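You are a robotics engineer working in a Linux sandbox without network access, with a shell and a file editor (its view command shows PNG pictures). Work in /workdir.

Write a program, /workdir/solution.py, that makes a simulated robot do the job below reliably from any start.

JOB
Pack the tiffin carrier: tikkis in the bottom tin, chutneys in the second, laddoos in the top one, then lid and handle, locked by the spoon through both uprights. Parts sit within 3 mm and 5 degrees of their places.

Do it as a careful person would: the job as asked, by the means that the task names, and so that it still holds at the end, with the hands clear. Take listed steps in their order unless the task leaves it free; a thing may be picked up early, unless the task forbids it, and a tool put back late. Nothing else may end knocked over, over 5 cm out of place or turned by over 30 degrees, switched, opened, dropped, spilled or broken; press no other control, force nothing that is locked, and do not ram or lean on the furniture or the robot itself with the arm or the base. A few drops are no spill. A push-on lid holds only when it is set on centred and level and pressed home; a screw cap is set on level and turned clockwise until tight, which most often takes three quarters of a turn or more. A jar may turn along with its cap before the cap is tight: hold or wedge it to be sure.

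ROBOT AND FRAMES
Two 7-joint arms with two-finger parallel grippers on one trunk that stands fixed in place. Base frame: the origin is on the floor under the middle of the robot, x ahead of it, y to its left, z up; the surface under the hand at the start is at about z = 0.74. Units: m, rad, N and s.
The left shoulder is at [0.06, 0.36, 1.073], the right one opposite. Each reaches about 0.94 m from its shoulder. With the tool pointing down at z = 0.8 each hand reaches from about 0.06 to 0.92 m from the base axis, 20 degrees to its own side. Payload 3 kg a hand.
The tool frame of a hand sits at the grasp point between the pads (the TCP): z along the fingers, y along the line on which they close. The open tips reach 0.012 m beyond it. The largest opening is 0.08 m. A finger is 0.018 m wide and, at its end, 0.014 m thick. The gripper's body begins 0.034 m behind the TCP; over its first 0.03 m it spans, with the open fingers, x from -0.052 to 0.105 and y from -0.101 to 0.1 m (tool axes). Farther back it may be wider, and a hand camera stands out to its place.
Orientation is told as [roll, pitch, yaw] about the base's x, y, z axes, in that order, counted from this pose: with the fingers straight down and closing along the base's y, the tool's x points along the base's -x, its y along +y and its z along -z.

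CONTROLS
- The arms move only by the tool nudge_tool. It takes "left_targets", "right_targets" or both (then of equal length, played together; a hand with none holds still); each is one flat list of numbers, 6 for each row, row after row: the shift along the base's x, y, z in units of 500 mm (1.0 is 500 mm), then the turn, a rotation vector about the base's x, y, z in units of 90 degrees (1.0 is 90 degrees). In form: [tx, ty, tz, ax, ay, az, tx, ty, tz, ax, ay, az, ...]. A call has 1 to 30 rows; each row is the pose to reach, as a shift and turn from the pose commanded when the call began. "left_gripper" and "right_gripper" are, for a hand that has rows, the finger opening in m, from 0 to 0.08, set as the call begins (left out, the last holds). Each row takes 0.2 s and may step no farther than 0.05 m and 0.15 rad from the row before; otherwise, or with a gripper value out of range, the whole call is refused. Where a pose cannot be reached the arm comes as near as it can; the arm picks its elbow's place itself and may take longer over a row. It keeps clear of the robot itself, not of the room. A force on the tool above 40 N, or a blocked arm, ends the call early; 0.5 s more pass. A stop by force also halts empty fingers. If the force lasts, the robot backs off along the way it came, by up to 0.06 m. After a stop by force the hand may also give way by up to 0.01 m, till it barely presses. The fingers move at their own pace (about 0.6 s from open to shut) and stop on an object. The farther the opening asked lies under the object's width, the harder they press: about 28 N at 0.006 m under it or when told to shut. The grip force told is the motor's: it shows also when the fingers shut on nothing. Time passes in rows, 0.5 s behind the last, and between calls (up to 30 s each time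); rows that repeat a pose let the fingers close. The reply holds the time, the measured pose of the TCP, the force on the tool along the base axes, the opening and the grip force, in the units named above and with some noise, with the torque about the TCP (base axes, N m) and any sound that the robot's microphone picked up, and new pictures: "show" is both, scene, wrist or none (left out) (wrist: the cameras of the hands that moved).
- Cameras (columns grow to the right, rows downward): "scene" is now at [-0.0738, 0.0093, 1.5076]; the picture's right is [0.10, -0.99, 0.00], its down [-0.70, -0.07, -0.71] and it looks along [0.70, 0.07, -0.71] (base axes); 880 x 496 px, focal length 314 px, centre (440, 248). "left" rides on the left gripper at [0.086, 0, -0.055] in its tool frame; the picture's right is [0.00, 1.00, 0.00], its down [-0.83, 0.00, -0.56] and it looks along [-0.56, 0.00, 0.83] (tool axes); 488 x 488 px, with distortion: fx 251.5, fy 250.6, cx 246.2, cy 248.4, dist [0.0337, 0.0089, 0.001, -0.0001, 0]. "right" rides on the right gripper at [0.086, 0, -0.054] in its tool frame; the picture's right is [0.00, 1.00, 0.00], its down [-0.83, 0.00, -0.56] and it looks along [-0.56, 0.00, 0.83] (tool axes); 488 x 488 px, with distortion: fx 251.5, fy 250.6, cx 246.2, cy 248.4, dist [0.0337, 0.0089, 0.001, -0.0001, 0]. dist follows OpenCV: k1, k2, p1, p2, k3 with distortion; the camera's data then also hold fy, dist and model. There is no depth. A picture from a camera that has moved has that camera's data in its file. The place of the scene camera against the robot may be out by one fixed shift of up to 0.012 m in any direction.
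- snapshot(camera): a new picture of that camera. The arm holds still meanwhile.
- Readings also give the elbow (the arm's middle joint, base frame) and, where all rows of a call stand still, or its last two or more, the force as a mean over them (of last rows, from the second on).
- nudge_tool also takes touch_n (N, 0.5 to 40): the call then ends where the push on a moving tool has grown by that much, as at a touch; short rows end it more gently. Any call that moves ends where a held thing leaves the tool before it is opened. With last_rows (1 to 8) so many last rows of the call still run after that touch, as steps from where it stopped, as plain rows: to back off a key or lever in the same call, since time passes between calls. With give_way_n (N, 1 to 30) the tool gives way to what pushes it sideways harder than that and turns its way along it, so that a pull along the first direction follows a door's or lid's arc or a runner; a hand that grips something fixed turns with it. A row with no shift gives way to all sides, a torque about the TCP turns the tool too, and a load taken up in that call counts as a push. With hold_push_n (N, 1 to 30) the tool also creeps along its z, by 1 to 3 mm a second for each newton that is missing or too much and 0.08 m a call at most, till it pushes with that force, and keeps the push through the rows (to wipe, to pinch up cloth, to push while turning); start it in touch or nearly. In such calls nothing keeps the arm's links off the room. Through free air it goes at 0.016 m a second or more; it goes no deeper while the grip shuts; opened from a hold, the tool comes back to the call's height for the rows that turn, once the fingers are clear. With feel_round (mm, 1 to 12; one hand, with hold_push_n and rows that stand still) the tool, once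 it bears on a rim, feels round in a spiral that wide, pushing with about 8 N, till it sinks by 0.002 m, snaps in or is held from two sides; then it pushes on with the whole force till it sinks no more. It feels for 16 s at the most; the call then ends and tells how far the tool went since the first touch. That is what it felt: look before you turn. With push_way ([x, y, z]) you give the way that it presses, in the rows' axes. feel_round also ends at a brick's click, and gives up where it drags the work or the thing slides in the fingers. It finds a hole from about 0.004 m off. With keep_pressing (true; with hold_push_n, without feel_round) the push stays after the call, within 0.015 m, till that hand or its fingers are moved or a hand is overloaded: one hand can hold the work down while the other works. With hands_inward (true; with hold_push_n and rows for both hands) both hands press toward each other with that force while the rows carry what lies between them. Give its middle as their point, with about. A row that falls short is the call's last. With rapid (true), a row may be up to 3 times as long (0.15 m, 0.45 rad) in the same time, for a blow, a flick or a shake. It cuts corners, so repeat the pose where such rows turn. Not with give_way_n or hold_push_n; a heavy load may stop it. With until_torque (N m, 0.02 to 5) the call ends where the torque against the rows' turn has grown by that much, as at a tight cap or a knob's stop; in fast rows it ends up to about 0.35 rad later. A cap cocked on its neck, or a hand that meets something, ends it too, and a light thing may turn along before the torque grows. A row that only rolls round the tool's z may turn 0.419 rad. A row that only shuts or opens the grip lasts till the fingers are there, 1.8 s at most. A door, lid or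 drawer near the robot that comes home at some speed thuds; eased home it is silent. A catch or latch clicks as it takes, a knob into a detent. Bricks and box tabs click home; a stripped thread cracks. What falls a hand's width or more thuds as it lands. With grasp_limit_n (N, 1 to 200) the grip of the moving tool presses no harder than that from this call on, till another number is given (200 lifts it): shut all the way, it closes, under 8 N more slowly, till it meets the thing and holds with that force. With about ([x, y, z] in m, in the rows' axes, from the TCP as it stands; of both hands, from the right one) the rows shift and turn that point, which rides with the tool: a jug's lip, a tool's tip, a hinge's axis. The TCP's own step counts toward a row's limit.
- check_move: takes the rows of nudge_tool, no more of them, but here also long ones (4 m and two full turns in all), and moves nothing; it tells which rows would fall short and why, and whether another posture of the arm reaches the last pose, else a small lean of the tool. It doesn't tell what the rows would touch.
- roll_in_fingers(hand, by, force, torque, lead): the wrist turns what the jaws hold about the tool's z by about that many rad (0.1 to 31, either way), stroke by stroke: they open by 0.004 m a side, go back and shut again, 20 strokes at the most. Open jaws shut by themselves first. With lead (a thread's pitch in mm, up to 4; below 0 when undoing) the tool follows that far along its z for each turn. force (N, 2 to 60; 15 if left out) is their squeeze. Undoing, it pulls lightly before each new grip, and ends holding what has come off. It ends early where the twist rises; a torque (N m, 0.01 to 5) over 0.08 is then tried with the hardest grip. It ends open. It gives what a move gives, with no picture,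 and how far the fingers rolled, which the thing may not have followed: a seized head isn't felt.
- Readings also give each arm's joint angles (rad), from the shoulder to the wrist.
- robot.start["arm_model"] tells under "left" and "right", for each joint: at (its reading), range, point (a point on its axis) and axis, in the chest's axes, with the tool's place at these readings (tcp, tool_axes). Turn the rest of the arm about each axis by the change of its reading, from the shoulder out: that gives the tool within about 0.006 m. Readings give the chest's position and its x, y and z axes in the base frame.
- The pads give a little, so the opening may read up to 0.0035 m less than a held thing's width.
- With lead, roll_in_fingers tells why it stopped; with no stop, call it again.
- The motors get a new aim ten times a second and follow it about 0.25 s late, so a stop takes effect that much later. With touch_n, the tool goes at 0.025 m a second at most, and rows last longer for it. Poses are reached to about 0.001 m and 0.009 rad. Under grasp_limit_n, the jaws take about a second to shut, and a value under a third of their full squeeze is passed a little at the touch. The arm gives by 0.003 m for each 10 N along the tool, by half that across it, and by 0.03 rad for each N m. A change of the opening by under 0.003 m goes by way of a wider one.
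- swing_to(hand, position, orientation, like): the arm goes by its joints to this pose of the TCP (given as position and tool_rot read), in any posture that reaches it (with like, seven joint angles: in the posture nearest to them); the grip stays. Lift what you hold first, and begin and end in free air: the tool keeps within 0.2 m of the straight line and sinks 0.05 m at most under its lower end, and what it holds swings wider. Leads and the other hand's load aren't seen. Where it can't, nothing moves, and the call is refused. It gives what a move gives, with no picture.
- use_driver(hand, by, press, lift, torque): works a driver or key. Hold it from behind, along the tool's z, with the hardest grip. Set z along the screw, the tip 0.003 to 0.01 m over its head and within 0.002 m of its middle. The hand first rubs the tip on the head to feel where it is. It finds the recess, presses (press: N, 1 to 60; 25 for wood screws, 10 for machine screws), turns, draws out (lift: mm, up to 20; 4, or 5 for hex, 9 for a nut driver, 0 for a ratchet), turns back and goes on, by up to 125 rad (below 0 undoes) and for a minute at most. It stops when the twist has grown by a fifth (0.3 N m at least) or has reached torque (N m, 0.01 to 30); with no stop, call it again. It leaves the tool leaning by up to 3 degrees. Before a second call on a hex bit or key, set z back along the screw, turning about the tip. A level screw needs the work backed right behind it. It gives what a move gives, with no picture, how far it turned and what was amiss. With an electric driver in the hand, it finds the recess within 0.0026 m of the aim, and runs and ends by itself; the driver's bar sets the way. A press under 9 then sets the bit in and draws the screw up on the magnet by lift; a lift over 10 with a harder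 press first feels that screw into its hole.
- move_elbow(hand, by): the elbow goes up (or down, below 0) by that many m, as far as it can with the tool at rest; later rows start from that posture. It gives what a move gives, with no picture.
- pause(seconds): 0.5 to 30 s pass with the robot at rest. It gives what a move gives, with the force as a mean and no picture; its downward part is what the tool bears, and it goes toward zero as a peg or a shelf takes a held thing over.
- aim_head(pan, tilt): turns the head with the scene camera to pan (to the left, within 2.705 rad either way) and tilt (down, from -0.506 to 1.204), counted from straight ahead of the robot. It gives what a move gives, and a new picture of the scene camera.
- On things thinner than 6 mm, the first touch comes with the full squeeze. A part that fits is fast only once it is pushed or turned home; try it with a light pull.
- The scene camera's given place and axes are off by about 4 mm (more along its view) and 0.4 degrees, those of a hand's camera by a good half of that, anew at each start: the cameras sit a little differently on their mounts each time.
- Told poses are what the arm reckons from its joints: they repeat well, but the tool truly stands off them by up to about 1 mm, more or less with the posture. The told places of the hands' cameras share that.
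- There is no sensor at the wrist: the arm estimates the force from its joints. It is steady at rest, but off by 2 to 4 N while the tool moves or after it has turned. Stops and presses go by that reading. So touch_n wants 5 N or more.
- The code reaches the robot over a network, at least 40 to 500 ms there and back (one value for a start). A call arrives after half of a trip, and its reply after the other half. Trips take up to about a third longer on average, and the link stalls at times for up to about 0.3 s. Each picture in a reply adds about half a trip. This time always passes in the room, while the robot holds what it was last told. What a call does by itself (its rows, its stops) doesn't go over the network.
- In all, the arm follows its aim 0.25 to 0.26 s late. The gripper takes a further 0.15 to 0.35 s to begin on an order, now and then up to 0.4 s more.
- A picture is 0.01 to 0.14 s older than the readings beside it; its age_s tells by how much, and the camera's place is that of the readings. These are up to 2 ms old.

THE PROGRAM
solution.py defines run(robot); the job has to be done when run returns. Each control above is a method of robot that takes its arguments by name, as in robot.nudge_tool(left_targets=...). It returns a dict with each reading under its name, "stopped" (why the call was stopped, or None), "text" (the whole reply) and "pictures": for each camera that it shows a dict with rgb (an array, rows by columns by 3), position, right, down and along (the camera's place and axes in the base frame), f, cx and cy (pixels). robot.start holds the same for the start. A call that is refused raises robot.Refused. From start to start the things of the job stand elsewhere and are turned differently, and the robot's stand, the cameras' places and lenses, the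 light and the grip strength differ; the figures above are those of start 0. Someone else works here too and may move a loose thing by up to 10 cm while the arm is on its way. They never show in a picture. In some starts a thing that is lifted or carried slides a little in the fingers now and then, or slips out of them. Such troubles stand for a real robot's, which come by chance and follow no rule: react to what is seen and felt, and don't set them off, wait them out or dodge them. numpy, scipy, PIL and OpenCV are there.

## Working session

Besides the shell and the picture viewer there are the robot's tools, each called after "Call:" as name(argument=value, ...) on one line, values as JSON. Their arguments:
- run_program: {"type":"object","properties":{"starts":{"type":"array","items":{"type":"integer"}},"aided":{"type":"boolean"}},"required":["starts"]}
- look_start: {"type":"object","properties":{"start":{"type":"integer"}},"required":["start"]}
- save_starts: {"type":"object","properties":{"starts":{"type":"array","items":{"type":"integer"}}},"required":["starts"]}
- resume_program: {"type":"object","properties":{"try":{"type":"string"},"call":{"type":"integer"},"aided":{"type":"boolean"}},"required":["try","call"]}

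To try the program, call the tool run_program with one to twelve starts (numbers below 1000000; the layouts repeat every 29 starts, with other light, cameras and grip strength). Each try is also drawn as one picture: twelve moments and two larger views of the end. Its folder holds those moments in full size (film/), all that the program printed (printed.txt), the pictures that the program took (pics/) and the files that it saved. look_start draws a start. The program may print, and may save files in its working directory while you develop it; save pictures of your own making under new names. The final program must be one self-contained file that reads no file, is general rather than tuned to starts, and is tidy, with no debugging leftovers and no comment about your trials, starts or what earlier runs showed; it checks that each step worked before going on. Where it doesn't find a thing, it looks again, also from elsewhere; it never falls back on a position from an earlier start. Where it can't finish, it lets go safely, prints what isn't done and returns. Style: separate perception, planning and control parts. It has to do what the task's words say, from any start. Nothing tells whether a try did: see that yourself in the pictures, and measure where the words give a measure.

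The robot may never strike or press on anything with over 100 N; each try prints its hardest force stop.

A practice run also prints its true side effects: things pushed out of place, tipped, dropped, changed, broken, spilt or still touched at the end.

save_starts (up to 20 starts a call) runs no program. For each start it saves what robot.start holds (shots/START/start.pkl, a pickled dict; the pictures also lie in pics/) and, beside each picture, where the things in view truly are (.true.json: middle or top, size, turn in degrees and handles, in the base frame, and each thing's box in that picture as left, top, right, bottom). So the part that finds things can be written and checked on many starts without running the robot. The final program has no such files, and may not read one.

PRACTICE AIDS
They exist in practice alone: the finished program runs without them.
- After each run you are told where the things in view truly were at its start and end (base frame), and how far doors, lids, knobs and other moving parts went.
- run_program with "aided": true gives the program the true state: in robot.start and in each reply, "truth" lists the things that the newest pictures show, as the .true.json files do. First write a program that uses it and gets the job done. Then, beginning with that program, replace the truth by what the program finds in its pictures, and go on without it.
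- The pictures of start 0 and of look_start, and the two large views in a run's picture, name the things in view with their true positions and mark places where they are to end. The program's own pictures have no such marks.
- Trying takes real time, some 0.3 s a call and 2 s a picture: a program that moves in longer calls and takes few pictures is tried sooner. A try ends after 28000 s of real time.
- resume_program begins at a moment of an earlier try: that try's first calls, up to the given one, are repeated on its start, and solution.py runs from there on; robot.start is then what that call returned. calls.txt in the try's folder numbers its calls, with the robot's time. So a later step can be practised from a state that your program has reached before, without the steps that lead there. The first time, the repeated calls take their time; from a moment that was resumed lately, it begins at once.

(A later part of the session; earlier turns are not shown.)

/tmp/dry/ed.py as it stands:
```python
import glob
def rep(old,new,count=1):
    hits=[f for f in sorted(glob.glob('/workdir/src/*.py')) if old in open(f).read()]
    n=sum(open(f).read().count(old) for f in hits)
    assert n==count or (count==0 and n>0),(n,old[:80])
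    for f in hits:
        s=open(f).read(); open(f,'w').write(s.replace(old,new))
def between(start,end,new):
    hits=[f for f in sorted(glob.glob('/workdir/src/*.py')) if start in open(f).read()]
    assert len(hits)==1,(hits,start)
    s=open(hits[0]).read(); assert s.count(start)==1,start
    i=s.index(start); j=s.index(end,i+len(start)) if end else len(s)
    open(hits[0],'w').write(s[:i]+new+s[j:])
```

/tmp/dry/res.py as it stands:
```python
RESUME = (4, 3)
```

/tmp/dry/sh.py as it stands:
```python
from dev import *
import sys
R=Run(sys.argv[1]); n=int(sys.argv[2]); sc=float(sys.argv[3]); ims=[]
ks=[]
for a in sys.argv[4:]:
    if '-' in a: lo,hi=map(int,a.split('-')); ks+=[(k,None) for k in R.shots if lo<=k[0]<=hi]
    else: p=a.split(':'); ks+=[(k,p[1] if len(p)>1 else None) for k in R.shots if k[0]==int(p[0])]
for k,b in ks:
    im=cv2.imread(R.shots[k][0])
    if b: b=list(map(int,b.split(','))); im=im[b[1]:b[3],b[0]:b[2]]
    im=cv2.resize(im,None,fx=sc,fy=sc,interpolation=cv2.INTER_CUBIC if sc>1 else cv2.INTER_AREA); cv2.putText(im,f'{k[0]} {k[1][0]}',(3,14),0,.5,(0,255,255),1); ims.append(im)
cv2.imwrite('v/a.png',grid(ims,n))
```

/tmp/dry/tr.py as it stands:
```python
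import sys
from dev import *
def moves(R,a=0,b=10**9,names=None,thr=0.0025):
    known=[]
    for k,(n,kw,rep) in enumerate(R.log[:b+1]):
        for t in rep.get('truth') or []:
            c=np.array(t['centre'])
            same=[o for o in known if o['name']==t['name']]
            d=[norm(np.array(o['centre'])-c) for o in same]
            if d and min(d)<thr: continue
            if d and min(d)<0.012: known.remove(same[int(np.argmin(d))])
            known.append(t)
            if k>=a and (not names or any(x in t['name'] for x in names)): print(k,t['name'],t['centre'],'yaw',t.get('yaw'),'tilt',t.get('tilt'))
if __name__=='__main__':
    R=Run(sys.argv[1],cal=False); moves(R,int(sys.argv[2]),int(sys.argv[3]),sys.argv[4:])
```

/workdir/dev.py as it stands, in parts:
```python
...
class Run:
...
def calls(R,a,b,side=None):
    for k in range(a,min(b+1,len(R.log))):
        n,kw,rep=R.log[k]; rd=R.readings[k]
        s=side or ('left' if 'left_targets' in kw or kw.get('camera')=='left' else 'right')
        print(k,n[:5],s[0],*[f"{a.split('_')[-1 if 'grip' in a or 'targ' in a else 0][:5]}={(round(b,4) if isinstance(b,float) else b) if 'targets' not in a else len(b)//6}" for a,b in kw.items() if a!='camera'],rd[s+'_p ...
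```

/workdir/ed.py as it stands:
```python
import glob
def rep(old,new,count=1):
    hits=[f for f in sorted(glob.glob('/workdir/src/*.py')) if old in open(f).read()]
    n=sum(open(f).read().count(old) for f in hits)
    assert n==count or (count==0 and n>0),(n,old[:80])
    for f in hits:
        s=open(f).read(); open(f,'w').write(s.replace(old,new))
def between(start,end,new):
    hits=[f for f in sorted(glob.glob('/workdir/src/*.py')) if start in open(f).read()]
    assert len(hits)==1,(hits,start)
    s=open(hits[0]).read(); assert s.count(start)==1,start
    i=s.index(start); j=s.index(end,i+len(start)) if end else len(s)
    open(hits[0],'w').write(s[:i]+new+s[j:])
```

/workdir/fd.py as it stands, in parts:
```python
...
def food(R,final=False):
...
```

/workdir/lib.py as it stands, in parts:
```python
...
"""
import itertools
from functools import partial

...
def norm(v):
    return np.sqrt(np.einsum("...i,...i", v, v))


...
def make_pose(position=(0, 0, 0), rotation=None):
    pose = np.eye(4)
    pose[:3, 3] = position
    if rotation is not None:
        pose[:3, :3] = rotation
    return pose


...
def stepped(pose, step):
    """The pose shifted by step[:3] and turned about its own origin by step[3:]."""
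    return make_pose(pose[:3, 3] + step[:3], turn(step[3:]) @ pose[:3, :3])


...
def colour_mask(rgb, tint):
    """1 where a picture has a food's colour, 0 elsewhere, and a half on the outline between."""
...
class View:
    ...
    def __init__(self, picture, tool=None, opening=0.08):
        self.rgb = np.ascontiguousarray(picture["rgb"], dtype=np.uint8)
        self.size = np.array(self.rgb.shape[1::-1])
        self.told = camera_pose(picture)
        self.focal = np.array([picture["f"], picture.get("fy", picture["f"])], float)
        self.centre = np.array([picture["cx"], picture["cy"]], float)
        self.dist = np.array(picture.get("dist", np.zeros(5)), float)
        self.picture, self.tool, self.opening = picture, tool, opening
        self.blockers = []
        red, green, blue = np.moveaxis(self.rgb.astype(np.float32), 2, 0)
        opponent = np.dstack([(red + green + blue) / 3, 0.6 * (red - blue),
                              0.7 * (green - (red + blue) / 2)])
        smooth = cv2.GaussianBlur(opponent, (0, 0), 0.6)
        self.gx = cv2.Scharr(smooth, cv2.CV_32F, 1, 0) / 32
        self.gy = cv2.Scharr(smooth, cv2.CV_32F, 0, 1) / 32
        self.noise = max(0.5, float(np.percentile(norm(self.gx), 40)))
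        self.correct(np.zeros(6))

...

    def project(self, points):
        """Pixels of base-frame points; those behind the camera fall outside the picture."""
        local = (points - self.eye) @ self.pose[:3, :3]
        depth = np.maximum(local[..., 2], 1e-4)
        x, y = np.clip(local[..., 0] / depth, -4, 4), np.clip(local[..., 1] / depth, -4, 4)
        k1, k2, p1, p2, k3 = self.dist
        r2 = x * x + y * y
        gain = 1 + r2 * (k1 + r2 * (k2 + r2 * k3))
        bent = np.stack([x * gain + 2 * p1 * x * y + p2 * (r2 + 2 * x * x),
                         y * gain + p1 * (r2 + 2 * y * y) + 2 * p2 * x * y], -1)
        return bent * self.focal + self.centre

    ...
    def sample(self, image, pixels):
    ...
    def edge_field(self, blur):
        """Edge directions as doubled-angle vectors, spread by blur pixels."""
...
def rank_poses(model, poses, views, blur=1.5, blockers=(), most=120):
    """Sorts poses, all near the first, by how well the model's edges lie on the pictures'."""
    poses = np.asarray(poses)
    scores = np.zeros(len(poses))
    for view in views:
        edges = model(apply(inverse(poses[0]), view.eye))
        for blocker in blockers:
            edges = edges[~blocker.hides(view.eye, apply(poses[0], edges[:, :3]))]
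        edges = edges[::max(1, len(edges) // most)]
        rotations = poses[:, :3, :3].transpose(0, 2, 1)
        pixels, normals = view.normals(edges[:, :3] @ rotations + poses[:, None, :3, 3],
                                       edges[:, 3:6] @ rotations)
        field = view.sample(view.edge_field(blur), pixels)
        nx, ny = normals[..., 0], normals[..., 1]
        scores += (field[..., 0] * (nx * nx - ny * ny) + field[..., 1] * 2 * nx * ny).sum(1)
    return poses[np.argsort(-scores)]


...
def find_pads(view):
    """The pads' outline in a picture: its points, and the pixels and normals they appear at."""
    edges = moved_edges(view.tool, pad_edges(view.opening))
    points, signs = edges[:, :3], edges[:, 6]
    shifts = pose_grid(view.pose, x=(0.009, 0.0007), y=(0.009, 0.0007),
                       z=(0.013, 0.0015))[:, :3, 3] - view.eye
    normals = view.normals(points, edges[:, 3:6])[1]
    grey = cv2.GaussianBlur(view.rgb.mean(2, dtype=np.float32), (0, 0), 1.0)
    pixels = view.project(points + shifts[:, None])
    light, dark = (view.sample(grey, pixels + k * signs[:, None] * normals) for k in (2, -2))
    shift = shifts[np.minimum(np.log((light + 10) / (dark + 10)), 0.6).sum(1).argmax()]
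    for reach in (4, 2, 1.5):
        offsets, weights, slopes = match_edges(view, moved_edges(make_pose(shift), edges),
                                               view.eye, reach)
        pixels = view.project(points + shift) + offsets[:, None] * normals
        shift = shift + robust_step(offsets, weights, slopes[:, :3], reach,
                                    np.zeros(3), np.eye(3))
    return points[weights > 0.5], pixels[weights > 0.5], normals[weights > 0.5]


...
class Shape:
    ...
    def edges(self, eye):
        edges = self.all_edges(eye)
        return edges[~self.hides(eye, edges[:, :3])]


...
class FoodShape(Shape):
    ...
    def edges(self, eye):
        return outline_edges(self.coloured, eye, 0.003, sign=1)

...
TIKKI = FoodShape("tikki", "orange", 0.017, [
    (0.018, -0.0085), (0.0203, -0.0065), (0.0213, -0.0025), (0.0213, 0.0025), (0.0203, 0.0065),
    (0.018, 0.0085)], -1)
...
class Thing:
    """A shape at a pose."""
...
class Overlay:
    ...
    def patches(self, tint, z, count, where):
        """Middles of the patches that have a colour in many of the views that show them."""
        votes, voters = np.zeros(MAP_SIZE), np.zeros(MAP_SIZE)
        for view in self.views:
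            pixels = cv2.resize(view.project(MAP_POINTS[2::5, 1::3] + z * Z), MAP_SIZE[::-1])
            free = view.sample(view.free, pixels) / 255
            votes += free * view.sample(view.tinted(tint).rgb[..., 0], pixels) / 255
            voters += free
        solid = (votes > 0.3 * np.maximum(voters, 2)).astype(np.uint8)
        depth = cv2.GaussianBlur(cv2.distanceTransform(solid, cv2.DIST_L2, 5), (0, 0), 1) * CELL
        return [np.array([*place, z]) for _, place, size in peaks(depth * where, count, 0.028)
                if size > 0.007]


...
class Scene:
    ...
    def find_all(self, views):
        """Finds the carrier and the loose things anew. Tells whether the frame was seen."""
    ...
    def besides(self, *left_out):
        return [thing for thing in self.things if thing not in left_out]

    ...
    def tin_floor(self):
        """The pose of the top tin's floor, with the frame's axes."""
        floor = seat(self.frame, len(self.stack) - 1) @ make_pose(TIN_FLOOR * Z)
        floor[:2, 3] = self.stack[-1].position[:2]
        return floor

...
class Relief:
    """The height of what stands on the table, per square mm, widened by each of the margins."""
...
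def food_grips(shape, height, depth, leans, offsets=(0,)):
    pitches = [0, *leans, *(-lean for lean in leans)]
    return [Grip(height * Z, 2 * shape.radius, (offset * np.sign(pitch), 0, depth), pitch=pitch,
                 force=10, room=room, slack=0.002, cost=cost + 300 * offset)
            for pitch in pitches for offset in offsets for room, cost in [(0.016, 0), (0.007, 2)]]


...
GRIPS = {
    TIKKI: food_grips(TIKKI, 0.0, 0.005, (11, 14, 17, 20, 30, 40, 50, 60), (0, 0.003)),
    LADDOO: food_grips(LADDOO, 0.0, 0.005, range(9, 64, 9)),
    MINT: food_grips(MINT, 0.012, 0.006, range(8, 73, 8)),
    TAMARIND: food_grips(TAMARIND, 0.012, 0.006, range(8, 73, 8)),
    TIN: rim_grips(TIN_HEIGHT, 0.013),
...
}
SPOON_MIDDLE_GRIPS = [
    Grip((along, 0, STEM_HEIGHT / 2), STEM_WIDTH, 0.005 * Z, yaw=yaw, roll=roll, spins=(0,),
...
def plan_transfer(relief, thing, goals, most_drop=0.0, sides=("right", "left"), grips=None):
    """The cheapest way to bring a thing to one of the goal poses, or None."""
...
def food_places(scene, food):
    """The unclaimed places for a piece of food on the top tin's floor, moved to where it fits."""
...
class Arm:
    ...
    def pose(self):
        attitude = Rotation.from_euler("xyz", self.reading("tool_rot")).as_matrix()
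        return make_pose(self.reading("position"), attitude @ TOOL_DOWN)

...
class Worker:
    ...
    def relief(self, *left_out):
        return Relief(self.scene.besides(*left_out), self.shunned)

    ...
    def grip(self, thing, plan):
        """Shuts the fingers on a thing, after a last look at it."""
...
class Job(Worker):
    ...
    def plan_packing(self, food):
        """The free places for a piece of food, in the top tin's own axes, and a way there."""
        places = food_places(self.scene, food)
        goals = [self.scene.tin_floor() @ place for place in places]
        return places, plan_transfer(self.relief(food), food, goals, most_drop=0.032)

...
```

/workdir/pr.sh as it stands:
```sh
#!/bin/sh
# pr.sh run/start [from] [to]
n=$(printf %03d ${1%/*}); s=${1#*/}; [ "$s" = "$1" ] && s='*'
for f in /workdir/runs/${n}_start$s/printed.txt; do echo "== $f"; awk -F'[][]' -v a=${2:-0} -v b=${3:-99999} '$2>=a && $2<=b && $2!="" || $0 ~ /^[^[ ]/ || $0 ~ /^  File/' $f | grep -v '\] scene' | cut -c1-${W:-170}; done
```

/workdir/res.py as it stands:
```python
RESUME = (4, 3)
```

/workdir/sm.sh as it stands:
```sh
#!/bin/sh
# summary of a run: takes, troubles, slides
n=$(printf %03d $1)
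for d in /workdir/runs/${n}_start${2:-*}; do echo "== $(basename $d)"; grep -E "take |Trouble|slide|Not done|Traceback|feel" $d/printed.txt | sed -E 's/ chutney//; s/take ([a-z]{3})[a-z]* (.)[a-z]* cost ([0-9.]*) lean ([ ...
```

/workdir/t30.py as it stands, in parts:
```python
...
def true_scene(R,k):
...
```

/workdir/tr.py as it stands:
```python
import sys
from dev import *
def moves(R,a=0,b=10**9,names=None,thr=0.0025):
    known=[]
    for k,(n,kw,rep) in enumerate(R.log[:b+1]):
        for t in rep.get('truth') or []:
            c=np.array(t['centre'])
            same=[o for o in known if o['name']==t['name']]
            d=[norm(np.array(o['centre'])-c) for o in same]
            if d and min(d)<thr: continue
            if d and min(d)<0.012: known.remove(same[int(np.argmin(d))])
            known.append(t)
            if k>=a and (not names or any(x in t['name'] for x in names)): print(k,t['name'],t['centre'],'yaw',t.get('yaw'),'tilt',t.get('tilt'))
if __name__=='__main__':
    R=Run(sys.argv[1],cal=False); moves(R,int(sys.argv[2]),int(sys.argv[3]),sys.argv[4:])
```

```bash
cd /workdir && for s in 3 4 7 8; do echo "== $s"; ls -la --time-style=full-iso runs/021_start$s | head; ls runs/021_start$s/pics 2>/dev/null | wc -l; tail -c 300 runs/021_start$s/printed.txt 2>/dev/null; tail -2 runs/021_start$s/calls.txt 2>/dev/null | cut -c1-150; done; ls -ld --time-style=full-iso runs/021_start*/film.png; free -m; cat /sys/fs/cgroup/memory.events /sys/fs/cgroup/memory.peak 2>/dev/null; ./pr.sh 21/0 110 119; python3 tr.py 21/0 90 135
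```

```text
== 3
total 140
drwxr-xr-x  4 agent agent   4096 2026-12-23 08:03:32.194006614 +0000 .
drwxr-xr-x 50 agent agent   4096 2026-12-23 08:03:38.766006319 +0000 ..
drwxr-xr-x  2 agent agent   4096 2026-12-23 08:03:29.050006756 +0000 .link
-rw-r--r--  1 agent agent    293 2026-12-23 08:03:32.199870384 +0000 mount.pkl
drwxr-xr-x  2 agent agent   4096 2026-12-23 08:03:29.044313736 +0000 pics
-rw-r--r--  1 agent agent    121 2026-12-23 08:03:36.786006408 +0000 printed.txt
-rw-r--r--  1 agent agent 115015 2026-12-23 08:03:16.247485843 +0000 solution.py
26
[15] frames [(np.float64(0.45), [0.717, 0.119])]
[15] on stack tin [  -2.    -5.1  -18.4 -288.7   92.1    5.7] 0.26 1648
== 4
total 140
drwxr-xr-x  4 agent agent   4096 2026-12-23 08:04:06.190005088 +0000 .
drwxr-xr-x 50 agent agent   4096 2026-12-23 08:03:38.766006319 +0000 ..
drwxr-xr-x  2 agent agent   4096 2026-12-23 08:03:51.702005738 +0000 .link
-rw-r--r--  1 agent agent    293 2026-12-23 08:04:06.195823729 +0000 mount.pkl
drwxr-xr-x  2 agent agent   4096 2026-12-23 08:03:51.695278148 +0000 pics
-rw-r--r--  1 agent agent    121 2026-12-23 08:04:10.714004885 +0000 printed.txt
-rw-r--r--  1 agent agent 115015 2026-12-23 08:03:36.859206136 +0000 solution.py
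26
[15] frames [(np.float64(0.51), [0.637, 0.138])]
[15] on stack tin [   2.8   -1.7  -10.3 -108.5 -233.5    4.7] 0.24 1628
== 7
total 140
drwxr-xr-x  4 agent agent   4096 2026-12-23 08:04:02.926005234 +0000 .
drwxr-xr-x 50 agent agent   4096 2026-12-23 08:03:38.766006319 +0000 ..
drwxr-xr-x  2 agent agent   4096 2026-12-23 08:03:53.078005677 +0000 .link
-rw-r--r--  1 agent agent    293 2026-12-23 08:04:02.931338986 +0000 mount.pkl
drwxr-xr-x  2 agent agent   4096 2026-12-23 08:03:53.070687558 +0000 pics
-rw-r--r--  1 agent agent    121 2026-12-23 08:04:10.026004915 +0000 printed.txt
-rw-r--r--  1 agent agent 115015 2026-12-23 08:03:38.780695683 +0000 solution.py
26
[15] frames [(np.float64(0.42), [0.695, 0.161])]
[15] on stack tin [   3.3   -2.9  -13.  -286.5  -66.4    2. ] 0.23 1597
== 8
total 140
drwxr-xr-x  4 agent agent   4096 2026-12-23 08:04:04.330005171 +0000 .
drwxr-xr-x 50 agent agent   4096 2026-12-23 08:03:38.766006319 +0000 ..
drwxr-xr-x  2 agent agent   4096 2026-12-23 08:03:51.598005743 +0000 .link
-rw-r--r--  1 agent agent    293 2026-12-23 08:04:04.336730750 +0000 mount.pkl
drwxr-xr-x  2 agent agent   4096 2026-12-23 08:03:51.590926075 +0000 pics
-rw-r--r--  1 agent agent    121 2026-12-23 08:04:10.854004878 +0000 printed.txt
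-rw-r--r--  1 agent agent 115015 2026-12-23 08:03:36.764328302 +0000 solution.py
26
[15] frames [(np.float64(0.48), [0.622, 0.227])]
[15] on stack tin [   5.2    3.4  -15.9  197.9 -211.3   -5. ] 0.29 1392
-rw-r--r-- 1 agent agent 1272217 1970-01-01 00:00:00.000000000 +0000 runs/021_start0/film.png
-rw-r--r-- 1 agent agent 1313680 1970-01-01 00:00:00.000000000 +0000 runs/021_start1/film.png
-rw-r--r-- 1 agent agent 1326625 1970-01-01 00:00:00.000000000 +0000 runs/021_start5/film.png
-rw-r--r-- 1 agent agent 1284546 1970-01-01 00:00:00.000000000 +0000 runs/021_start6/film.png
               total        used        free      shared  buff/cache   available
Mem:            3984         355        3531          13         323        3629
Swap:              0           0           0
== /workdir/runs/021_start0/printed.txt
[111] in hand tikki [-0.   0.1 -0.5 -0.  -0.  -0. ] 0.47 30
[111] follow tin [-0.4 -0.8  0.1 -0.2 -0.2  0. ] 0.75 263
[116] follow tin [-0.2 -0.1  0.3  0.5 -0.9  0. ] 0.77 324
[116] follow tikki [ 0.  -0.1 -0.  -0.   0.   0. ] 0.62 44
[116] take tikki right cost 10.9 lean 14 raised 1.7 drop 15.3
[118] follow tikki [0. 0. 0. 0. 0. 0.] 0.0 44
[118] Trouble: the tikki is not where it was
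94 fried tikki [0.596, -0.336, 0.791] yaw 17.0 tilt 0
96 fried tikki [0.626, 0.066, 0.928] yaw 64.0 tilt 0
98 fried tikki [0.626, 0.066, 0.821] yaw 64.0 tilt 0
99 fried tikki [0.634, 0.069, 0.767] yaw 64.0 tilt 0
100 fried tikki [0.634, 0.069, 0.754] yaw 64.0 tilt 0
108 fried tikki [0.589, -0.213, 0.791] yaw -132.0 tilt 0
110 fried tikki [0.592, 0.026, 0.931] yaw -100.0 tilt 0
112 fried tikki [0.594, 0.02, 0.817] yaw -100.0 tilt 0
113 fried tikki [0.585, 0.02, 0.763] yaw -100.0 tilt 0
114 fried tikki [0.585, 0.02, 0.754] yaw -100.0 tilt 0
117 fried tikki [0.618, -0.203, 0.76] yaw 13.0 tilt 0
118 fried tikki [0.591, -0.23, 0.76] yaw 13.0 tilt 0
```

```bash
cd /workdir && cat > e5.py <<'EOF'
from ed import *
between('''        self.picture, self.tool, self.opening = picture''','''    def project(self''','''        self.tool, self.opening, self.blockers, self.mask = tool, opening, [], None
        red, green, blue = np.moveaxis(self.rgb.astype(np.float32), 2, 0)
        self.take_gradients(np.dstack([(red + green + blue) / 3, 0.6 * (red - blue),
                                       0.7 * (green - (red + blue) / 2)]))
        self.correct(np.zeros(6))

    def take_gradients(self, image):
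        smooth = cv2.GaussianBlur(image.astype(np.float32), (0, 0), 0.6)
        self.gx = np.atleast_3d(cv2.Scharr(smooth, cv2.CV_32F, 1, 0) / 32)
        self.gy = np.atleast_3d(cv2.Scharr(smooth, cv2.CV_32F, 0, 1) / 32)
        self.noise, self._made = max(0.5, float(np.percentile(norm(self.gx), 40))), {}

    def correct(self, mount_error):
        """Sets the camera's true place from the told one and its mount's error."""
        self.pose = self.told @ stepped(np.eye(4), mount_error)
        self.eye, self._free, self._made = self.pose[:3, 3], None, {}

    def tinted(self, tint):
        """The same view, bright where the picture has a food's colour and black elsewhere."""
        if tint and tint not in self._made:
            view = self._made[tint] = copy.copy(self)
            view.mask = np.uint8(255 * colour_mask(self.rgb, tint))
            view.take_gradients(view.mask)
        return self._made[tint] if tint else self

''')
rep('import itertools\n','import copy\nimport itertools\n')
rep('view.tinted(tint).rgb[..., 0]','view.tinted(tint).mask')
between('''        rotations = poses[:, :3, :3].transpose(0, 2, 1)''','''    return poses[np.argsort''','''        for batch in np.array_split(np.arange(len(poses)), len(poses) // 200 + 1):
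            turns, places = poses[batch, :3, :3].transpose(0, 2, 1), poses[batch, None, :3, 3]
            pixels, normals = view.normals(edges[:, :3] @ turns + places, edges[:, 3:6] @ turns)
            field = view.sample(view.edge_field(blur), pixels)
            nx, ny = normals[..., 0], normals[..., 1]
            match = field[..., 0] * (nx * nx - ny * ny) + field[..., 1] * 2 * nx * ny
            scores[batch] += match.sum(1)
''')
between('''    pixels = view.project(points + shifts[:, None])''','''    for reach in (4, 2, 1.5)''','''    contrasts = []
    for batch in np.array_split(shifts, 50):
        pixels = view.project(points + batch[:, None])
        light, dark = (view.sample(grey, pixels + k * signs[:, None] * normals) for k in (2, -2))
        contrasts.extend(np.minimum(np.log((light + 10) / (dark + 10)), 0.6).sum(1))
    shift = shifts[np.argmax(contrasts)]
''')
EOF
python3 e5.py; ./build.sh rec.py res.py; python3 t39.py 21/0; ./sm.sh 21 1;  python3 tr.py 21/1 55 100 | head -12; python3 tr.py 21/5 115 150 | head; python3 fd.py 21/0 21/1 21/5 21/6
```

```text
import (120, 120)
views (205, 206)
calibrate_mount (248, 219) 0.9
find_frame (276, 276) 0.8
find_on_stack (276, 276) 0.5
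find_vessels (316, 316) 6.3
find_furnishings (323, 323) 8.2
find_food (427, 428) 6.6
find_tool (457, 457) 5.1
find_tool (457, 457) 3.7
[14.364  -1.6328 15.1233] 20 [0.73, 0.69, 0.61, 0.57, 0.98, 0.96, 0.94, 0.92, 0.92, 0.92, 0.9, 0.89, 0.89, 0.88, 0.91, 0.85]
plan (472, 440) 0.7751762866973877
== 021_start1
[16] fra r c0.1|[35] tin l c0.0|[49] feel [ 0.5 -0.3 3.2 2. -0. 0.1]|[59] tik r c7.5 l11 d3|[67] Trouble: the right arm was stopped in row 20 (right hand): the held thing left the tool; the commanded pose is now the measured one|[95] tik r c9.6 l11 d13|[111] tik r c9.9 l11 d4|[125] tik r c0.9 l14|[140] tik r c12.4 l11 d17|[162] tin l c0.0|[184] min l c6.6 l16 d7|[199] tam l c3.2 l32|[218] tam r c5.8 l16 d7|[240] tin l c0.1|[264] lad r c2.8 l18|[278] lad r c3.7 l18|[295] lad r c3.4 l18|[311] lad l c3.6 l18|[333] lid l c0.2|[340] Trouble: the lid is not in the fingers|[366] lid l c0.1|[390] han r c0.1|[412] spo r c1.7 l8|[428] spo r c0.2|
65 fried tikki [0.605, -0.238, 0.79] yaw 61.0 tilt 0
67 fried tikki [0.635, 0.139, 0.754] yaw -16.0 tilt 180
115 fried tikki [0.599, -0.151, 0.802] yaw -102.0 tilt 1
117 fried tikki [0.599, -0.151, 0.761] yaw -102.0 tilt 0
21/0 tik 86:24,24 | tik 100:-25,24 | tik 114:24,-25 | tik 154:-25,-25 | min 203:-30,-1 | tam 218:29,0 | lad 263:23,23 | lad 278:-23,-23 > 279:-23,-23 | lad 292:23,-23 | lad 324:-23,24 > 325:-23,24
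21/1 tik 67:-10,21 t180 | tik 107:-24,-24 | tik 122:25,-24 | tik 152:33,20 | min 197:-30,0 | tam 230:29,0 | lad 275:22,23 | lad 289:-23,22 | lad 307:-24,-24 > 308:-23,-24 | lad 324:23,-23
21/5 tik 71:24,-23 | tik 86:-24,-23 | tik 102:24,24 | tik 169:-24,25 | min 214:-30,0 | tam 230:30,1 | lad 279:-24,-23 | lad 294:22,24 t4 | lad 308:23,-24 > 309:24,-23 | lad 324:-25,23 > 325:-24,24
21/6 tik 87:25,24 | tik 101:-25,-24 | tik 118:-24,23 | tik 150:24,-25 | min 195:-27,-1 | tam 211:29,0 | lad 256:22,23 > 257:22,24 | lad 271:-22,-24 | lad 285:24,-22 | lad 301:-24,23 > 302:-24,23
```

```bash
cd /workdir && cat > t40.py <<'EOF'
from t30 import *
R=Run('21/1'); V=[R.view(*s) for s in R.shots if 68<s[0]<=90][:10]; print([v.k for v in V])
S=true_scene(R,67); S.find_all(V)
G=food_grips(TIKKI, 0.003, 0.009, (11, 14, 17, 20, 30), (0, 0.003))
rng=np.random.default_rng(0)
for p in [(10,-21),(0,0),(35,0),(0,35),(0,-35),(-20,-30),(28,20),(-28,20)]:
    f=Thing(TIKKI,S.tin_floor()@make_pose((p[0]/1e3,p[1]/1e3,.0085))); S.packed=[f]; o=[]
    for g in (None,G):
        pl=plan_transfer(Relief(S.besides(f)),f,[S.tin_floor()@q for q in food_places(S,f)],0.032,grips=g); o.append(pl and (pl.side,round(pl.cost,1).item(),round(pl.raised*1e3),round(pl.drop*1e3),round(pl.grip.opening,3)))
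    print(p,o)
EOF
python3 t40.py
```

```text
[74, 75, 77, 78, 80, 81, 83, 84, 86, 87]
(10, -21) [None, ('right', 11.1, 0, 5, 0.05)]
(0, 0) [('right', 17.0, 2, 10, 0.059), None]
(35, 0) [None, None]
(0, 35) [None, None]
(0, -35) [None, None]
(-20, -30) [None, None]
(28, 20) [None, ('left', 7.6, 0, 0, 0.05)]
(-28, 20) [None, ('right', 9.0, 2, 0, 0.05)]
```

```bash
cd /workdir && python3 - <<'EOF'
from ed import *
rep('''SPOON_MIDDLE_GRIPS = [''','''GRIPS_IN_TIN = {**GRIPS, TIKKI: GRIPS[TIKKI] + food_grips(TIKKI, 0.003, 0.009, (11, 14, 17, 20))}
SPOON_MIDDLE_GRIPS = [''')
rep('''        return places, plan_transfer(self.relief(food), food, goals, most_drop=0.032)''','''        grips = (GRIPS_IN_TIN if food in self.scene.packed else GRIPS)[food.shape]
        return places, plan_transfer(self.relief(food), food, goals, most_drop=0.032, grips=grips)''')
EOF
echo "RESUME = (1, 0)" > res.py; ./build.sh rec.py res.py
```

```text
(no output)
```

Call:
resume_program(try="021_start1", call=67, aided=true)

```text
start 1: the program ran to its end; ended at 1038 s after 425 calls; force stops 0; side effects: none; picture: runs/022_start1/film.png
truly, at the start (base frame, m): tiffin frame middle [0.627, 0.173, 0.824], turned -86.0 degrees; tiffin tin middle [0.626, 0.357, 0.776], turned -92.0 degrees; tiffin tin middle [0.622, 0.608, 0.774], turned -79.0 degrees; tiffin tin middle [0.791, 0.352, 0.776], turned -92.0 degrees; shallow tiffin lid middle [0.853, 0.55, 0.761], turned -145.0 degrees; fried tikki middle [0.557, -0.014, 0.757], turned 164.0 degrees; laddoo middle [0.657, -0.014, 0.768], turned 97.0 degrees; fried tikki middle [0.604, -0.087, 0.76], turned -39.0 degrees; laddoo middle [0.675, -0.108, 0.768], turned 166.0 degrees; fried tikki middle [0.604,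 -0.163, 0.76], turned 11.0 degrees; laddoo middle [0.677, -0.162, 0.768], turned -89.0 degrees; fried tikki middle [0.605, -0.239, 0.76], turned 61.0 degrees; laddoo middle [0.678, -0.238, 0.768], turned -89.0 degrees; mint chutney middle [0.768, -0.013, 0.768], turned -96.0 degrees; tamarind chutney middle [0.879, 0.122, 0.756], turned 137.0 degrees; carrying handle middle [0.759, -0.168, 0.787], turned -89.0 degrees
truly, at the end (base frame, m): tiffin frame middle [0.614, 0.125, 0.824], turned -93.0 degrees; tiffin tin middle [0.614, 0.126, 0.851], turned -137.0 degrees; tiffin tin middle [0.614, 0.125, 0.767], turned -179.0 degrees; tiffin tin middle [0.615, 0.126, 0.809], turned -167.0 degrees; shallow tiffin lid middle [0.613, 0.126, 0.878], turned -111.0 degrees; carrying handle middle [0.614, 0.125, 0.91], turned -93.0 degrees; locking spoon middle [0.613, 0.101, 0.889], turned -92.0 degrees; food board middle [0.724, -0.123, 0.752], turned -89.0 degrees
0.9   0.2 -11.7   3.1] 0.69 602
[414] seated? spoon [-11.4  -0.9   0.9] 0.7
[423] follow handle [ 0.1 -0.  -0.2 -0.8  3.1 -1.7] 0.64 914
[423] follow frame [-0.4  0.2 -0.3  0.4 -0.2  5.8] 0.47 330
[423] on stack spoon [ 0.2  1.   0.1 -2.2  1.6 10.5] 0.67 608
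[424] The carrier is packed and locked.
```

```bash
cd /workdir; ./sm.sh 22; python3 fd.py 22
```

```text
== 022_start1
[28] tik r c11.2 l14 d1|[49] tik l c9.5 l14 d3|[66] tik r c10.6 l11 d6|[80] tik r c0.6 l11|[95] tik r c11.2 l11 d17|[119] tin l c0.0|[141] min l c6.7 l16 d7|[156] tam l c3.3 l32|[175] tam r c5.7 l16 d7|[197] tin l c0.1|[221] lad r c2.8 l18|[235] lad r c3.0 l18|[250] lad l c3.6 l18|[257] Trouble: the left arm was stopped in row 5 (left hand): the held thing left the tool; the commanded pose is now the measured one|[285] lad l c3.6 l18|[300] lad l c5.0 l18 d3|[320] lid l c0.2|[344] han r c0.1|[366] spo r c1.7 l8|[382] spo r c0.3|
22 tik 0:-10,21 t180 > 33:-14,20 t180 > 62:-24,24 | tik 39:21,24 t180 > 40:21,24 t180 | tik 78:24,-24 | tik 107:-24,-23 | min 154:-29,-1 | tam 187:30,1 | lad 232:24,-23 > 233:24,-23 | lad 246:23,24 > 334:22,23 | lad 297:-23,24 > 334:-24,23 | lad 311:-22,-23 > 312:-22,-23
```

```bash
cd /workdir && W=140 ./pr.sh 22 22 50; python3 tr.py 22 22 50; python3 - <<'EOF'
import sys; sys.path.insert(0,'/workdir')
from dev import *
calls(Run('22'),30,35)
EOF
python3 sh.py 22 4 0.8 30-42
```

```text
== /workdir/runs/022_start1/printed.txt
[27] follow tin [-0.2  1.1  0.3 -6.8  8.7 -0.2] 0.73 935
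[27] follow frame [-0.5 -0.2 -0.9  0.3 -0.2  0.5] 0.56 418
[27] follow tikki [-1.1  0.2 -0.   0.   0.  11.6] 0.7 101
[27] packed [('tikki', [10.7, -21.3, 8.5], 0)]
[28] take tikki right cost 11.2 lean 14 raised 1.1 drop 1.5
[30] follow tikki [ 0.5 -0.3 -0.   0.   0.   0. ] 0.59 28
[33] width 0.0425 6.9
[35] in hand tikki [ 0.  -0.   0.5  0.   0.1 -0. ] 0.66 32
[37] in hand tikki [ 0.  -0.   0.3  0.   0.  -0. ] 0.45 32
[37] follow tin [ 0.4 -3.5  0.5 -1.  -1.4 -0.2] 0.75 288
[42] follow tin [-0.2 -0.1  0.5 -0.8 -1.2 -0.1] 0.8 251
[42] follow tikki [-1.2  1.1 -0.  -0.  -0.   0. ] 0.8 30
[48] follow tin [ 0.2 -0.2  0.8  1.6  3.5  0.9] 0.71 869
[48] follow frame [ -0.7  -0.1  -0.2   0.6  -0.  -52.8] 0.5 418
[48] follow tikki [ 0.5  0.4  0.  -0.  -0.  -6.1] 0.78 92
[48] packed [('tikki', [-21.0, -24.0, 8.5], 0)]
[49] take tikki left cost 9.5 lean 14 raised 1.7 drop 3.7
32 tiffin frame [0.613, 0.125, 0.824] yaw -92.0 tilt 0
32 tiffin tin [0.614, 0.125, 0.767] yaw -179.0 tilt 0
32 fried tikki [0.636, 0.135, 0.754] yaw -19.0 tilt 180
33 fried tikki [0.634, 0.138, 0.755] yaw -19.0 tilt 180
34 fried tikki [0.634, 0.137, 0.785] yaw -19.0 tilt 180
36 fried tikki [0.631, 0.113, 0.921] yaw -108.0 tilt 180
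38 fried tikki [0.631, 0.11, 0.811] yaw -108.0 tilt 180
39 fried tikki [0.637, 0.103, 0.757] yaw -108.0 tilt 180
40 fried tikki [0.637, 0.103, 0.754] yaw -108.0 tilt 180
30 snaps r [0.6337, 0.1383, 0.8417] [-0.002, -0.241, 0.744] w 0.05 0.0 F [-0.4, 1.1, 0.2]  
31 nudge r gripp=0.0496 targe=4 [0.6344, 0.1378, 0.8072] [-0.002, -0.241, 0.744] w 0.05 0.0 F [0.0, 1.2, 1.5]  
32 nudge r touch=9 targe=3 [0.634, 0.1377, 0.7674] [-0.002, -0.241, 0.744] w 0.05 0.0 F [-0.9, -1.7, -0.8]  
33 nudge r grasp=10 gripp=0 targe=1 [0.6341, 0.1377, 0.7675] [-0.002, -0.241, 0.744] w 0.0425 6.9 F [-2.3, -2.0, -1.0]  
34 nudge r targe=5 [0.6342, 0.1377, 0.7974] [-0.002, -0.241, 0.744] w 0.0425 6.4 F [-1.0, -0.8, -2.1]  
35 snaps r [0.6342, 0.1377, 0.7974] [-0.002, -0.241, 0.744] w 0.0425 6.4 F [-1.0, -0.8, -2.1]  
```

View /workdir/v/a.png

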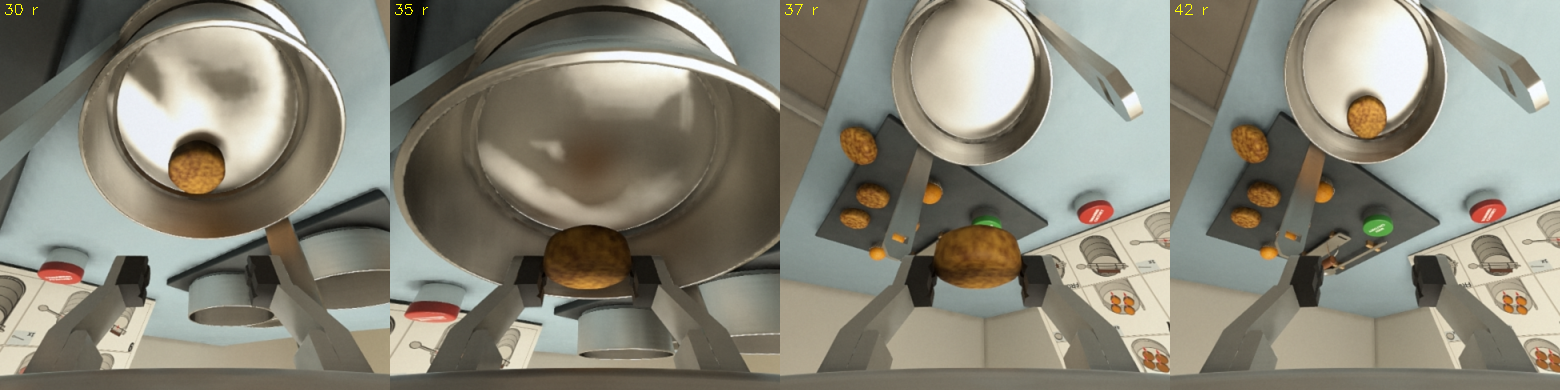

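Call:
run_program(starts=[3,4,7,8,9,12], aided=true)

```text
start 3: the program ran to its end; ended at 869 s after 445 calls; force stops 0; side effects: none; picture: runs/023_start3/film.png
truly, at the start (base frame, m): tiffin frame middle [0.716, 0.119, 0.824], turned -74.0 degrees; tiffin tin middle [0.64, 0.307, 0.776], turned -85.0 degrees; tiffin tin middle [0.6, 0.506, 0.776], turned -42.0 degrees; tiffin tin middle [0.804, 0.321, 0.776], turned -85.0 degrees; shallow tiffin lid middle [0.843, 0.524, 0.761], turned -124.0 degrees; fried tikki middle [0.592, -0.016, 0.76], turned -42.0 degrees; laddoo middle [0.668, -0.046, 0.768], turned -90.0 degrees; fried tikki middle [0.535, -0.105, 0.748], turned -146.0 degrees; laddoo middle [0.668, -0.122, 0.768], turned -90.0 degrees; fried tikki middle [0.606, -0.162, 0.76], turned 16.0 degrees; laddoo middle [0.668, -0.198, 0.768], turned -90.0 degrees; fried tikki middle [0.548, -0.268, 0.756], turned -28.0 degrees; laddoo middle [0.673, -0.255, 0.768], turned -104.0 degrees; mint chutney middle [0.762, -0.058, 0.768], turned 178.0 degrees; tamarind chutney middle [0.86, -0.001, 0.768], turned 137.0 degrees; carrying handle middle [0.75, -0.205, 0.787], turned -90.0 degrees
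truly, at the end (base frame, m): tiffin frame middle [0.607, 0.114, 0.824], turned -90.0 degrees; tiffin tin middle [0.608, 0.115, 0.851], turned -112.0 degrees; tiffin tin middle [0.608, 0.115, 0.767], turned -131.0 degrees; tiffin tin middle [0.608, 0.115, 0.809], turned -152.0 degrees; shallow tiffin lid middle [0.607, 0.115, 0.878], turned -99.0 degrees; carrying handle middle [0.608, 0.115, 0.91], turned -90.0 degrees; locking spoon middle [0.607, 0.09, 0.889], turned -90.0 degrees; food board middle [0.715, -0.16, 0.752], turned -90.0 degrees; tin board middle [0.715, 0.396, 0.746], turned -85.0 degrees
  1.2 -10.   -9.1] 0.7 582
[435] seated? spoon [-12.9   0.1  -0.1] 0.6
[444] follow handle [ 0.   0.  -0.2 -0.3 -0.9 -2. ] 0.63 907
[444] follow frame [ -1.    0.2   0.1  -0.6  -0.  -16.1] 0.4 341
[444] on stack spoon [-0.9 -0.5 -0.9  0.3  2.9  3. ] 0.64 589
[445] The carrier is packed and locked.

start 4: the program ran to its end; ended at 765 s after 385 calls; force stops 0; side effects: none; picture: runs/023_start4/film.png
truly, at the start (base frame, m): tiffin frame middle [0.637, 0.139, 0.824], turned 12.0 degrees; tiffin tin middle [0.633, 0.316, 0.776], turned -90.0 degrees; tiffin tin middle [0.6, 0.561, 0.776], turned 16.0 degrees; tiffin tin middle [0.798, 0.316, 0.776], turned -90.0 degrees; shallow tiffin lid middle [0.796, 0.525, 0.761], turned 154.0 degrees; fried tikki middle [0.595, -0.038, 0.76], turned 20.0 degrees; laddoo middle [0.662, -0.051, 0.768], turned 139.0 degrees; fried tikki middle [0.581, -0.139, 0.76], turned -39.0 degrees; laddoo middle [0.654, -0.138, 0.768], turned -89.0 degrees; fried tikki middle [0.582, -0.215, 0.76], turned 11.0 degrees; laddoo middle [0.639, -0.223, 0.768], turned -91.0 degrees; fried tikki middle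 [0.522, -0.317, 0.748], turned -2.0 degrees; laddoo middle [0.656, -0.29, 0.768], turned -89.0 degrees; mint chutney middle [0.741, -0.023, 0.768], turned 69.0 degrees; tamarind chutney middle [0.853, -0.042, 0.768], turned 96.0 degrees; carrying handle middle [0.737, -0.22, 0.787], turned -89.0 degrees
truly, at the end (base frame, m): tiffin frame middle [0.597, 0.094, 0.824], turned -90.0 degrees; tiffin tin middle [0.598, 0.095, 0.851], turned -124.0 degrees; tiffin tin middle [0.599, 0.095, 0.767], turned -79.0 degrees; tiffin tin middle [0.598, 0.095, 0.809], turned -159.0 degrees; shallow tiffin lid middle [0.597, 0.094, 0.878], turned 120.0 degrees; carrying handle middle [0.598, 0.093, 0.91], turned -90.0 degrees; locking spoon middle [0.598, 0.07, 0.889], turned -91.0 degrees; food board middle [0.702, -0.176, 0.752], turned -89.0 degrees; tin board middle [0.716, 0.399, 0.746], turned -90.0 degrees
1.6   0.7 -22.6   2.1] 0.71 584
[375] seated? spoon [-13.2   0.4   1.6] 1.3
[384] follow handle [ 0.3  0.2 -0.3  0.2  0.9  0.3] 0.66 910
[384] follow frame [-0.2  0.4 -0.5  0.6 -0.3 -4.2] 0.48 334
[384] on stack spoon [ 1.1  0.1  0.1  0.8 -0.2  0.5] 0.69 611
[385] The carrier is packed and locked.

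start 7: the program ran to its end; ended at 856 s after 430 calls; force stops 0; side effects: none; picture: runs/023_start7/film.png
truly, at the start (base frame, m): tiffin frame middle [0.695, 0.161, 0.824], turned -82.0 degrees; tiffin tin middle [0.614, 0.347, 0.776], turned -93.0 degrees; tiffin tin middle [0.602, 0.608, 0.773], turned -72.0 degrees; tiffin tin middle [0.779, 0.337, 0.776], turned -93.0 degrees; shallow tiffin lid middle [0.85, 0.519, 0.761], turned 110.0 degrees; fried tikki middle [0.556, -0.026, 0.756], turned 92.0 degrees; laddoo middle [0.675, -0.053, 0.768], turned -93.0 degrees; fried tikki middle [0.575, -0.112, 0.76], turned 119.0 degrees; laddoo middle [0.671, -0.129, 0.768], turned -93.0 degrees; fried tikki middle [0.547, -0.187, 0.756], turned -128.0 degrees; laddoo middle [0.666, -0.205, 0.768], turned -93.0 degrees; fried tikki middle [0.599, -0.312, 0.76], turned -92.0 degrees; laddoo middle [0.662, -0.28, 0.768], turned -93.0 degrees; mint chutney middle [0.754, -0.007, 0.768], turned -110.0 degrees; tamarind chutney middle [0.857, 0.04, 0.756], turned -16.0 degrees; carrying handle middle [0.747, -0.216, 0.787], turned -93.0 degrees
truly, at the end (base frame, m): tiffin frame middle [0.598, 0.095, 0.824], turned -92.0 degrees; tiffin tin middle [0.598, 0.095, 0.851], turned -143.0 degrees; tiffin tin middle [0.599, 0.095, 0.767], turned -168.0 degrees; tiffin tin middle [0.598, 0.095, 0.809], turned -168.0 degrees; shallow tiffin lid middle [0.598, 0.095, 0.878], turned 138.0 degrees; carrying handle middle [0.598, 0.095, 0.91], turned -93.0 degrees; locking spoon middle [0.597, 0.071, 0.889], turned -92.0 degrees; food board middle [0.715, -0.169, 0.752], turned -93.0 degrees
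0.3  -0.4  -8.    4.3] 0.68 603
[420] seated? spoon [-12.7  -1.    0.3] 0.5
[429] follow handle [-0.1 -0.2  0.1 -1.8 -0.8 -4.5] 0.62 909
[429] follow frame [-0.6 -0.6 -0.3 -0.  -0.1  5.7] 0.42 330
[429] on stack spoon [ 0.5  0.2 -0.4 -0.   5.8  5.7] 0.62 582
[430] The carrier is packed and locked.

start 8: the program ran to its end; ended at 1139 s after 582 calls; force stops 0; side effects: none; picture: runs/023_start8/film.png
truly, at the start (base frame, m): tiffin frame middle [0.622, 0.227, 0.824], turned 12.0 degrees; tiffin tin middle [0.614, 0.418, 0.776], turned -91.0 degrees; tiffin tin middle [0.589, 0.602, 0.776], turned 12.0 degrees; tiffin tin middle [0.779, 0.415, 0.776], turned -91.0 degrees; shallow tiffin lid middle [0.789, 0.601, 0.761], turned 41.0 degrees; fried tikki middle [0.573, 0.094, 0.76], turned -17.0 degrees; laddoo middle [0.637, 0.05, 0.768], turned -28.0 degrees; fried tikki middle [0.57, 0.019, 0.76], turned -90.0 degrees; laddoo middle [0.658, -0.028, 0.768], turned 115.0 degrees; fried tikki middle [0.545, -0.103, 0.755], turned -15.0 degrees; laddoo middle [0.668, -0.098, 0.768], turned -90.0 degrees; fried tikki middle [0.59, -0.194, 0.76], turned 56.0 degrees; laddoo middle [0.668, -0.174, 0.768], turned -90.0 degrees; mint chutney middle [0.763, 0.069, 0.768], turned -176.0 degrees; tamarind chutney middle [0.859, 0.1, 0.768], turned 3.0 degrees; carrying handle middle [0.75, -0.105, 0.787], turned -90.0 degrees
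truly, at the end (base frame, m): tiffin frame middle [0.64, 0.204, 0.824], turned 90.0 degrees; tiffin tin middle [0.641, 0.204, 0.851], turned -140.0 degrees; tiffin tin middle [0.641, 0.204, 0.767], turned -85.0 degrees; tiffin tin middle [0.641, 0.203, 0.809], turned -170.0 degrees; shallow tiffin lid middle [0.789, 0.601, 0.761], turned 41.0 degrees; laddoo middle [0.619, 0.227, 0.846], turned -40.0 degrees; laddoo middle [0.606, 0.091, 0.769], turned 17.0 degrees; laddoo middle [0.618, 0.181, 0.846], turned 159.0 degrees; laddoo middle [0.665, 0.228, 0.846], turned 72.0 degrees; carrying handle middle [0.75, -0.105, 0.787], turned -90.0 degrees; locking spoon middle [0.825, -0.104, 0.763], turned -90.0 degrees; food board middle [0.715, -0.06, 0.752], turned -90.0 degrees
 67
[581] follow laddoo [-0.2 -0.1 -0.   0.   0.   1.2] 0.77 75
[581] packed [('laddoo', [22.6, 22.8, 16.5], 0), ('laddoo', [24.5, -23.2, 16.5], 0), ('laddoo', [-22.8, 22.7, 16.5], 0)]
[581] Trouble: no hand can bring the laddoo to its place
[582] Not done; not in place: laddoo, lid, handle, spoon

start 9: the program ran to its end; ended at 870 s after 433 calls; force stops 0; side effects: none; picture: runs/023_start9/film.png
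truly, at the start (base frame, m): tiffin frame middle [0.694, 0.122, 0.824], turned -87.0 degrees; tiffin tin middle [0.634, 0.321, 0.776], turned -92.0 degrees; tiffin tin middle [0.622, 0.508, 0.776], turned 73.0 degrees; tiffin tin middle [0.799, 0.315, 0.776], turned -92.0 degrees; shallow tiffin lid middle [0.805, 0.532, 0.761], turned 97.0 degrees; fried tikki middle [0.587, 0.011, 0.757], turned -123.0 degrees; laddoo middle [0.661, -0.055, 0.768], turned 126.0 degrees; fried tikki middle [0.6, -0.125, 0.76], turned -39.0 degrees; laddoo middle [0.673, -0.124, 0.768], turned -89.0 degrees; fried tikki middle [0.556, -0.221, 0.757], turned -62.0 degrees; laddoo middle [0.681, -0.188, 0.768], turned -155.0 degrees; fried tikki middle [0.603, -0.314, 0.76], turned 127.0 degrees; laddoo middle [0.67, -0.301, 0.768], turned 114.0 degrees; mint chutney middle [0.75, -0.032, 0.768], turned -89.0 degrees; tamarind chutney middle [0.843, -0.011, 0.768], turned 132.0 degrees; carrying handle middle [0.757, -0.205, 0.787], turned -89.0 degrees
truly, at the end (base frame, m): tiffin frame middle [0.617, 0.138, 0.824], turned -90.0 degrees; tiffin tin middle [0.617, 0.138, 0.851], turned -107.0 degrees; tiffin tin middle [0.618, 0.138, 0.809], turned -14.0 degrees; tiffin tin middle [0.618, 0.138, 0.767], turned -162.0 degrees; shallow tiffin lid middle [0.618, 0.137, 0.878], turned 76.0 degrees; carrying handle middle [0.617, 0.138, 0.91], turned -90.0 degrees; locking spoon middle [0.616, 0.114, 0.889], turned -90.0 degrees; food board middle [0.721, -0.161, 0.752], turned -89.0 degrees
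0.4   0.5  -6.9  -3.8] 0.66 604
[423] seated? spoon [-13.4  -0.7  -0.4] 0.4
[432] follow handle [ 0.1 -0.   0.1 -1.1  0.3  0.5] 0.63 908
[432] follow frame [-0.5 -0.3 -0.4 -0.2 -0.   0.5] 0.48 335
[432] on stack spoon [ 0.2  0.3 -1.  -1.2  2.8  5.4] 0.67 559
[433] The carrier is packed and locked.

start 12: the program ran to its end; ended at 781 s after 406 calls; force stops 0; side effects: none; picture: runs/023_start12/film.png
truly, at the start (base frame, m): tiffin frame middle [0.686, 0.027, 0.824], turned 97.0 degrees; tiffin tin middle [0.631, 0.205, 0.776], turned -91.0 degrees; tiffin tin middle [0.648, 0.39, 0.776], turned 126.0 degrees; tiffin tin middle [0.796, 0.202, 0.776], turned -91.0 degrees; shallow tiffin lid middle [0.845, 0.43, 0.761], turned 54.0 degrees; fried tikki middle [0.559, -0.039, 0.748], turned 23.0 degrees; laddoo middle [0.668, -0.146, 0.768], turned -90.0 degrees; fried tikki middle [0.541, -0.228, 0.755], turned 18.0 degrees; laddoo middle [0.672, -0.21, 0.768], turned -33.0 degrees; fried tikki middle [0.595, -0.298, 0.76], turned 10.0 degrees; laddoo middle [0.668, -0.298, 0.768], turned -90.0 degrees; fried tikki middle [0.561, -0.368, 0.76], turned 19.0 degrees; laddoo middle [0.668, -0.374, 0.768], turned -90.0 degrees; mint chutney middle [0.747, -0.132, 0.768], turned -90.0 degrees; tamarind chutney middle [0.865, -0.047, 0.756], turned -134.0 degrees; carrying handle middle [0.75, -0.305, 0.787], turned -90.0 degrees
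truly, at the end (base frame, m): tiffin frame middle [0.686, 0.027, 0.824], turned 97.0 degrees; tiffin tin middle [0.687, 0.026, 0.809], turned -136.0 degrees; tiffin tin middle [0.687, 0.027, 0.767], turned 60.0 degrees; tiffin tin middle [0.686, 0.027, 0.851], turned -87.0 degrees; shallow tiffin lid middle [0.686, 0.027, 0.878], turned 70.0 degrees; carrying handle middle [0.686, 0.027, 0.91], turned -83.0 degrees; locking spoon middle [0.688, 0.004, 0.889], turned -83.0 degrees; tin board middle [0.715, 0.286, 0.746], turned -91.0 degrees; food board middle [0.715, -0.26, 0.752], turned -90.0 degrees
-1.2   1.4  -1.4   1.7] 0.64 595
[396] seated? spoon [-12.7  -0.4  -1.2] 0.1
[405] follow handle [-0.3 -0.2  0.4 -0.8 -2.4  0. ] 0.6 912
[405] follow frame [ 0.1  0.3 -0.4  0.8  0.  12.6] 0.42 334
[405] on stack spoon [ 1.1  1.1 -0.6  1.3  4.3  3.1] 0.66 556
[406] The carrier is packed and locked.
```

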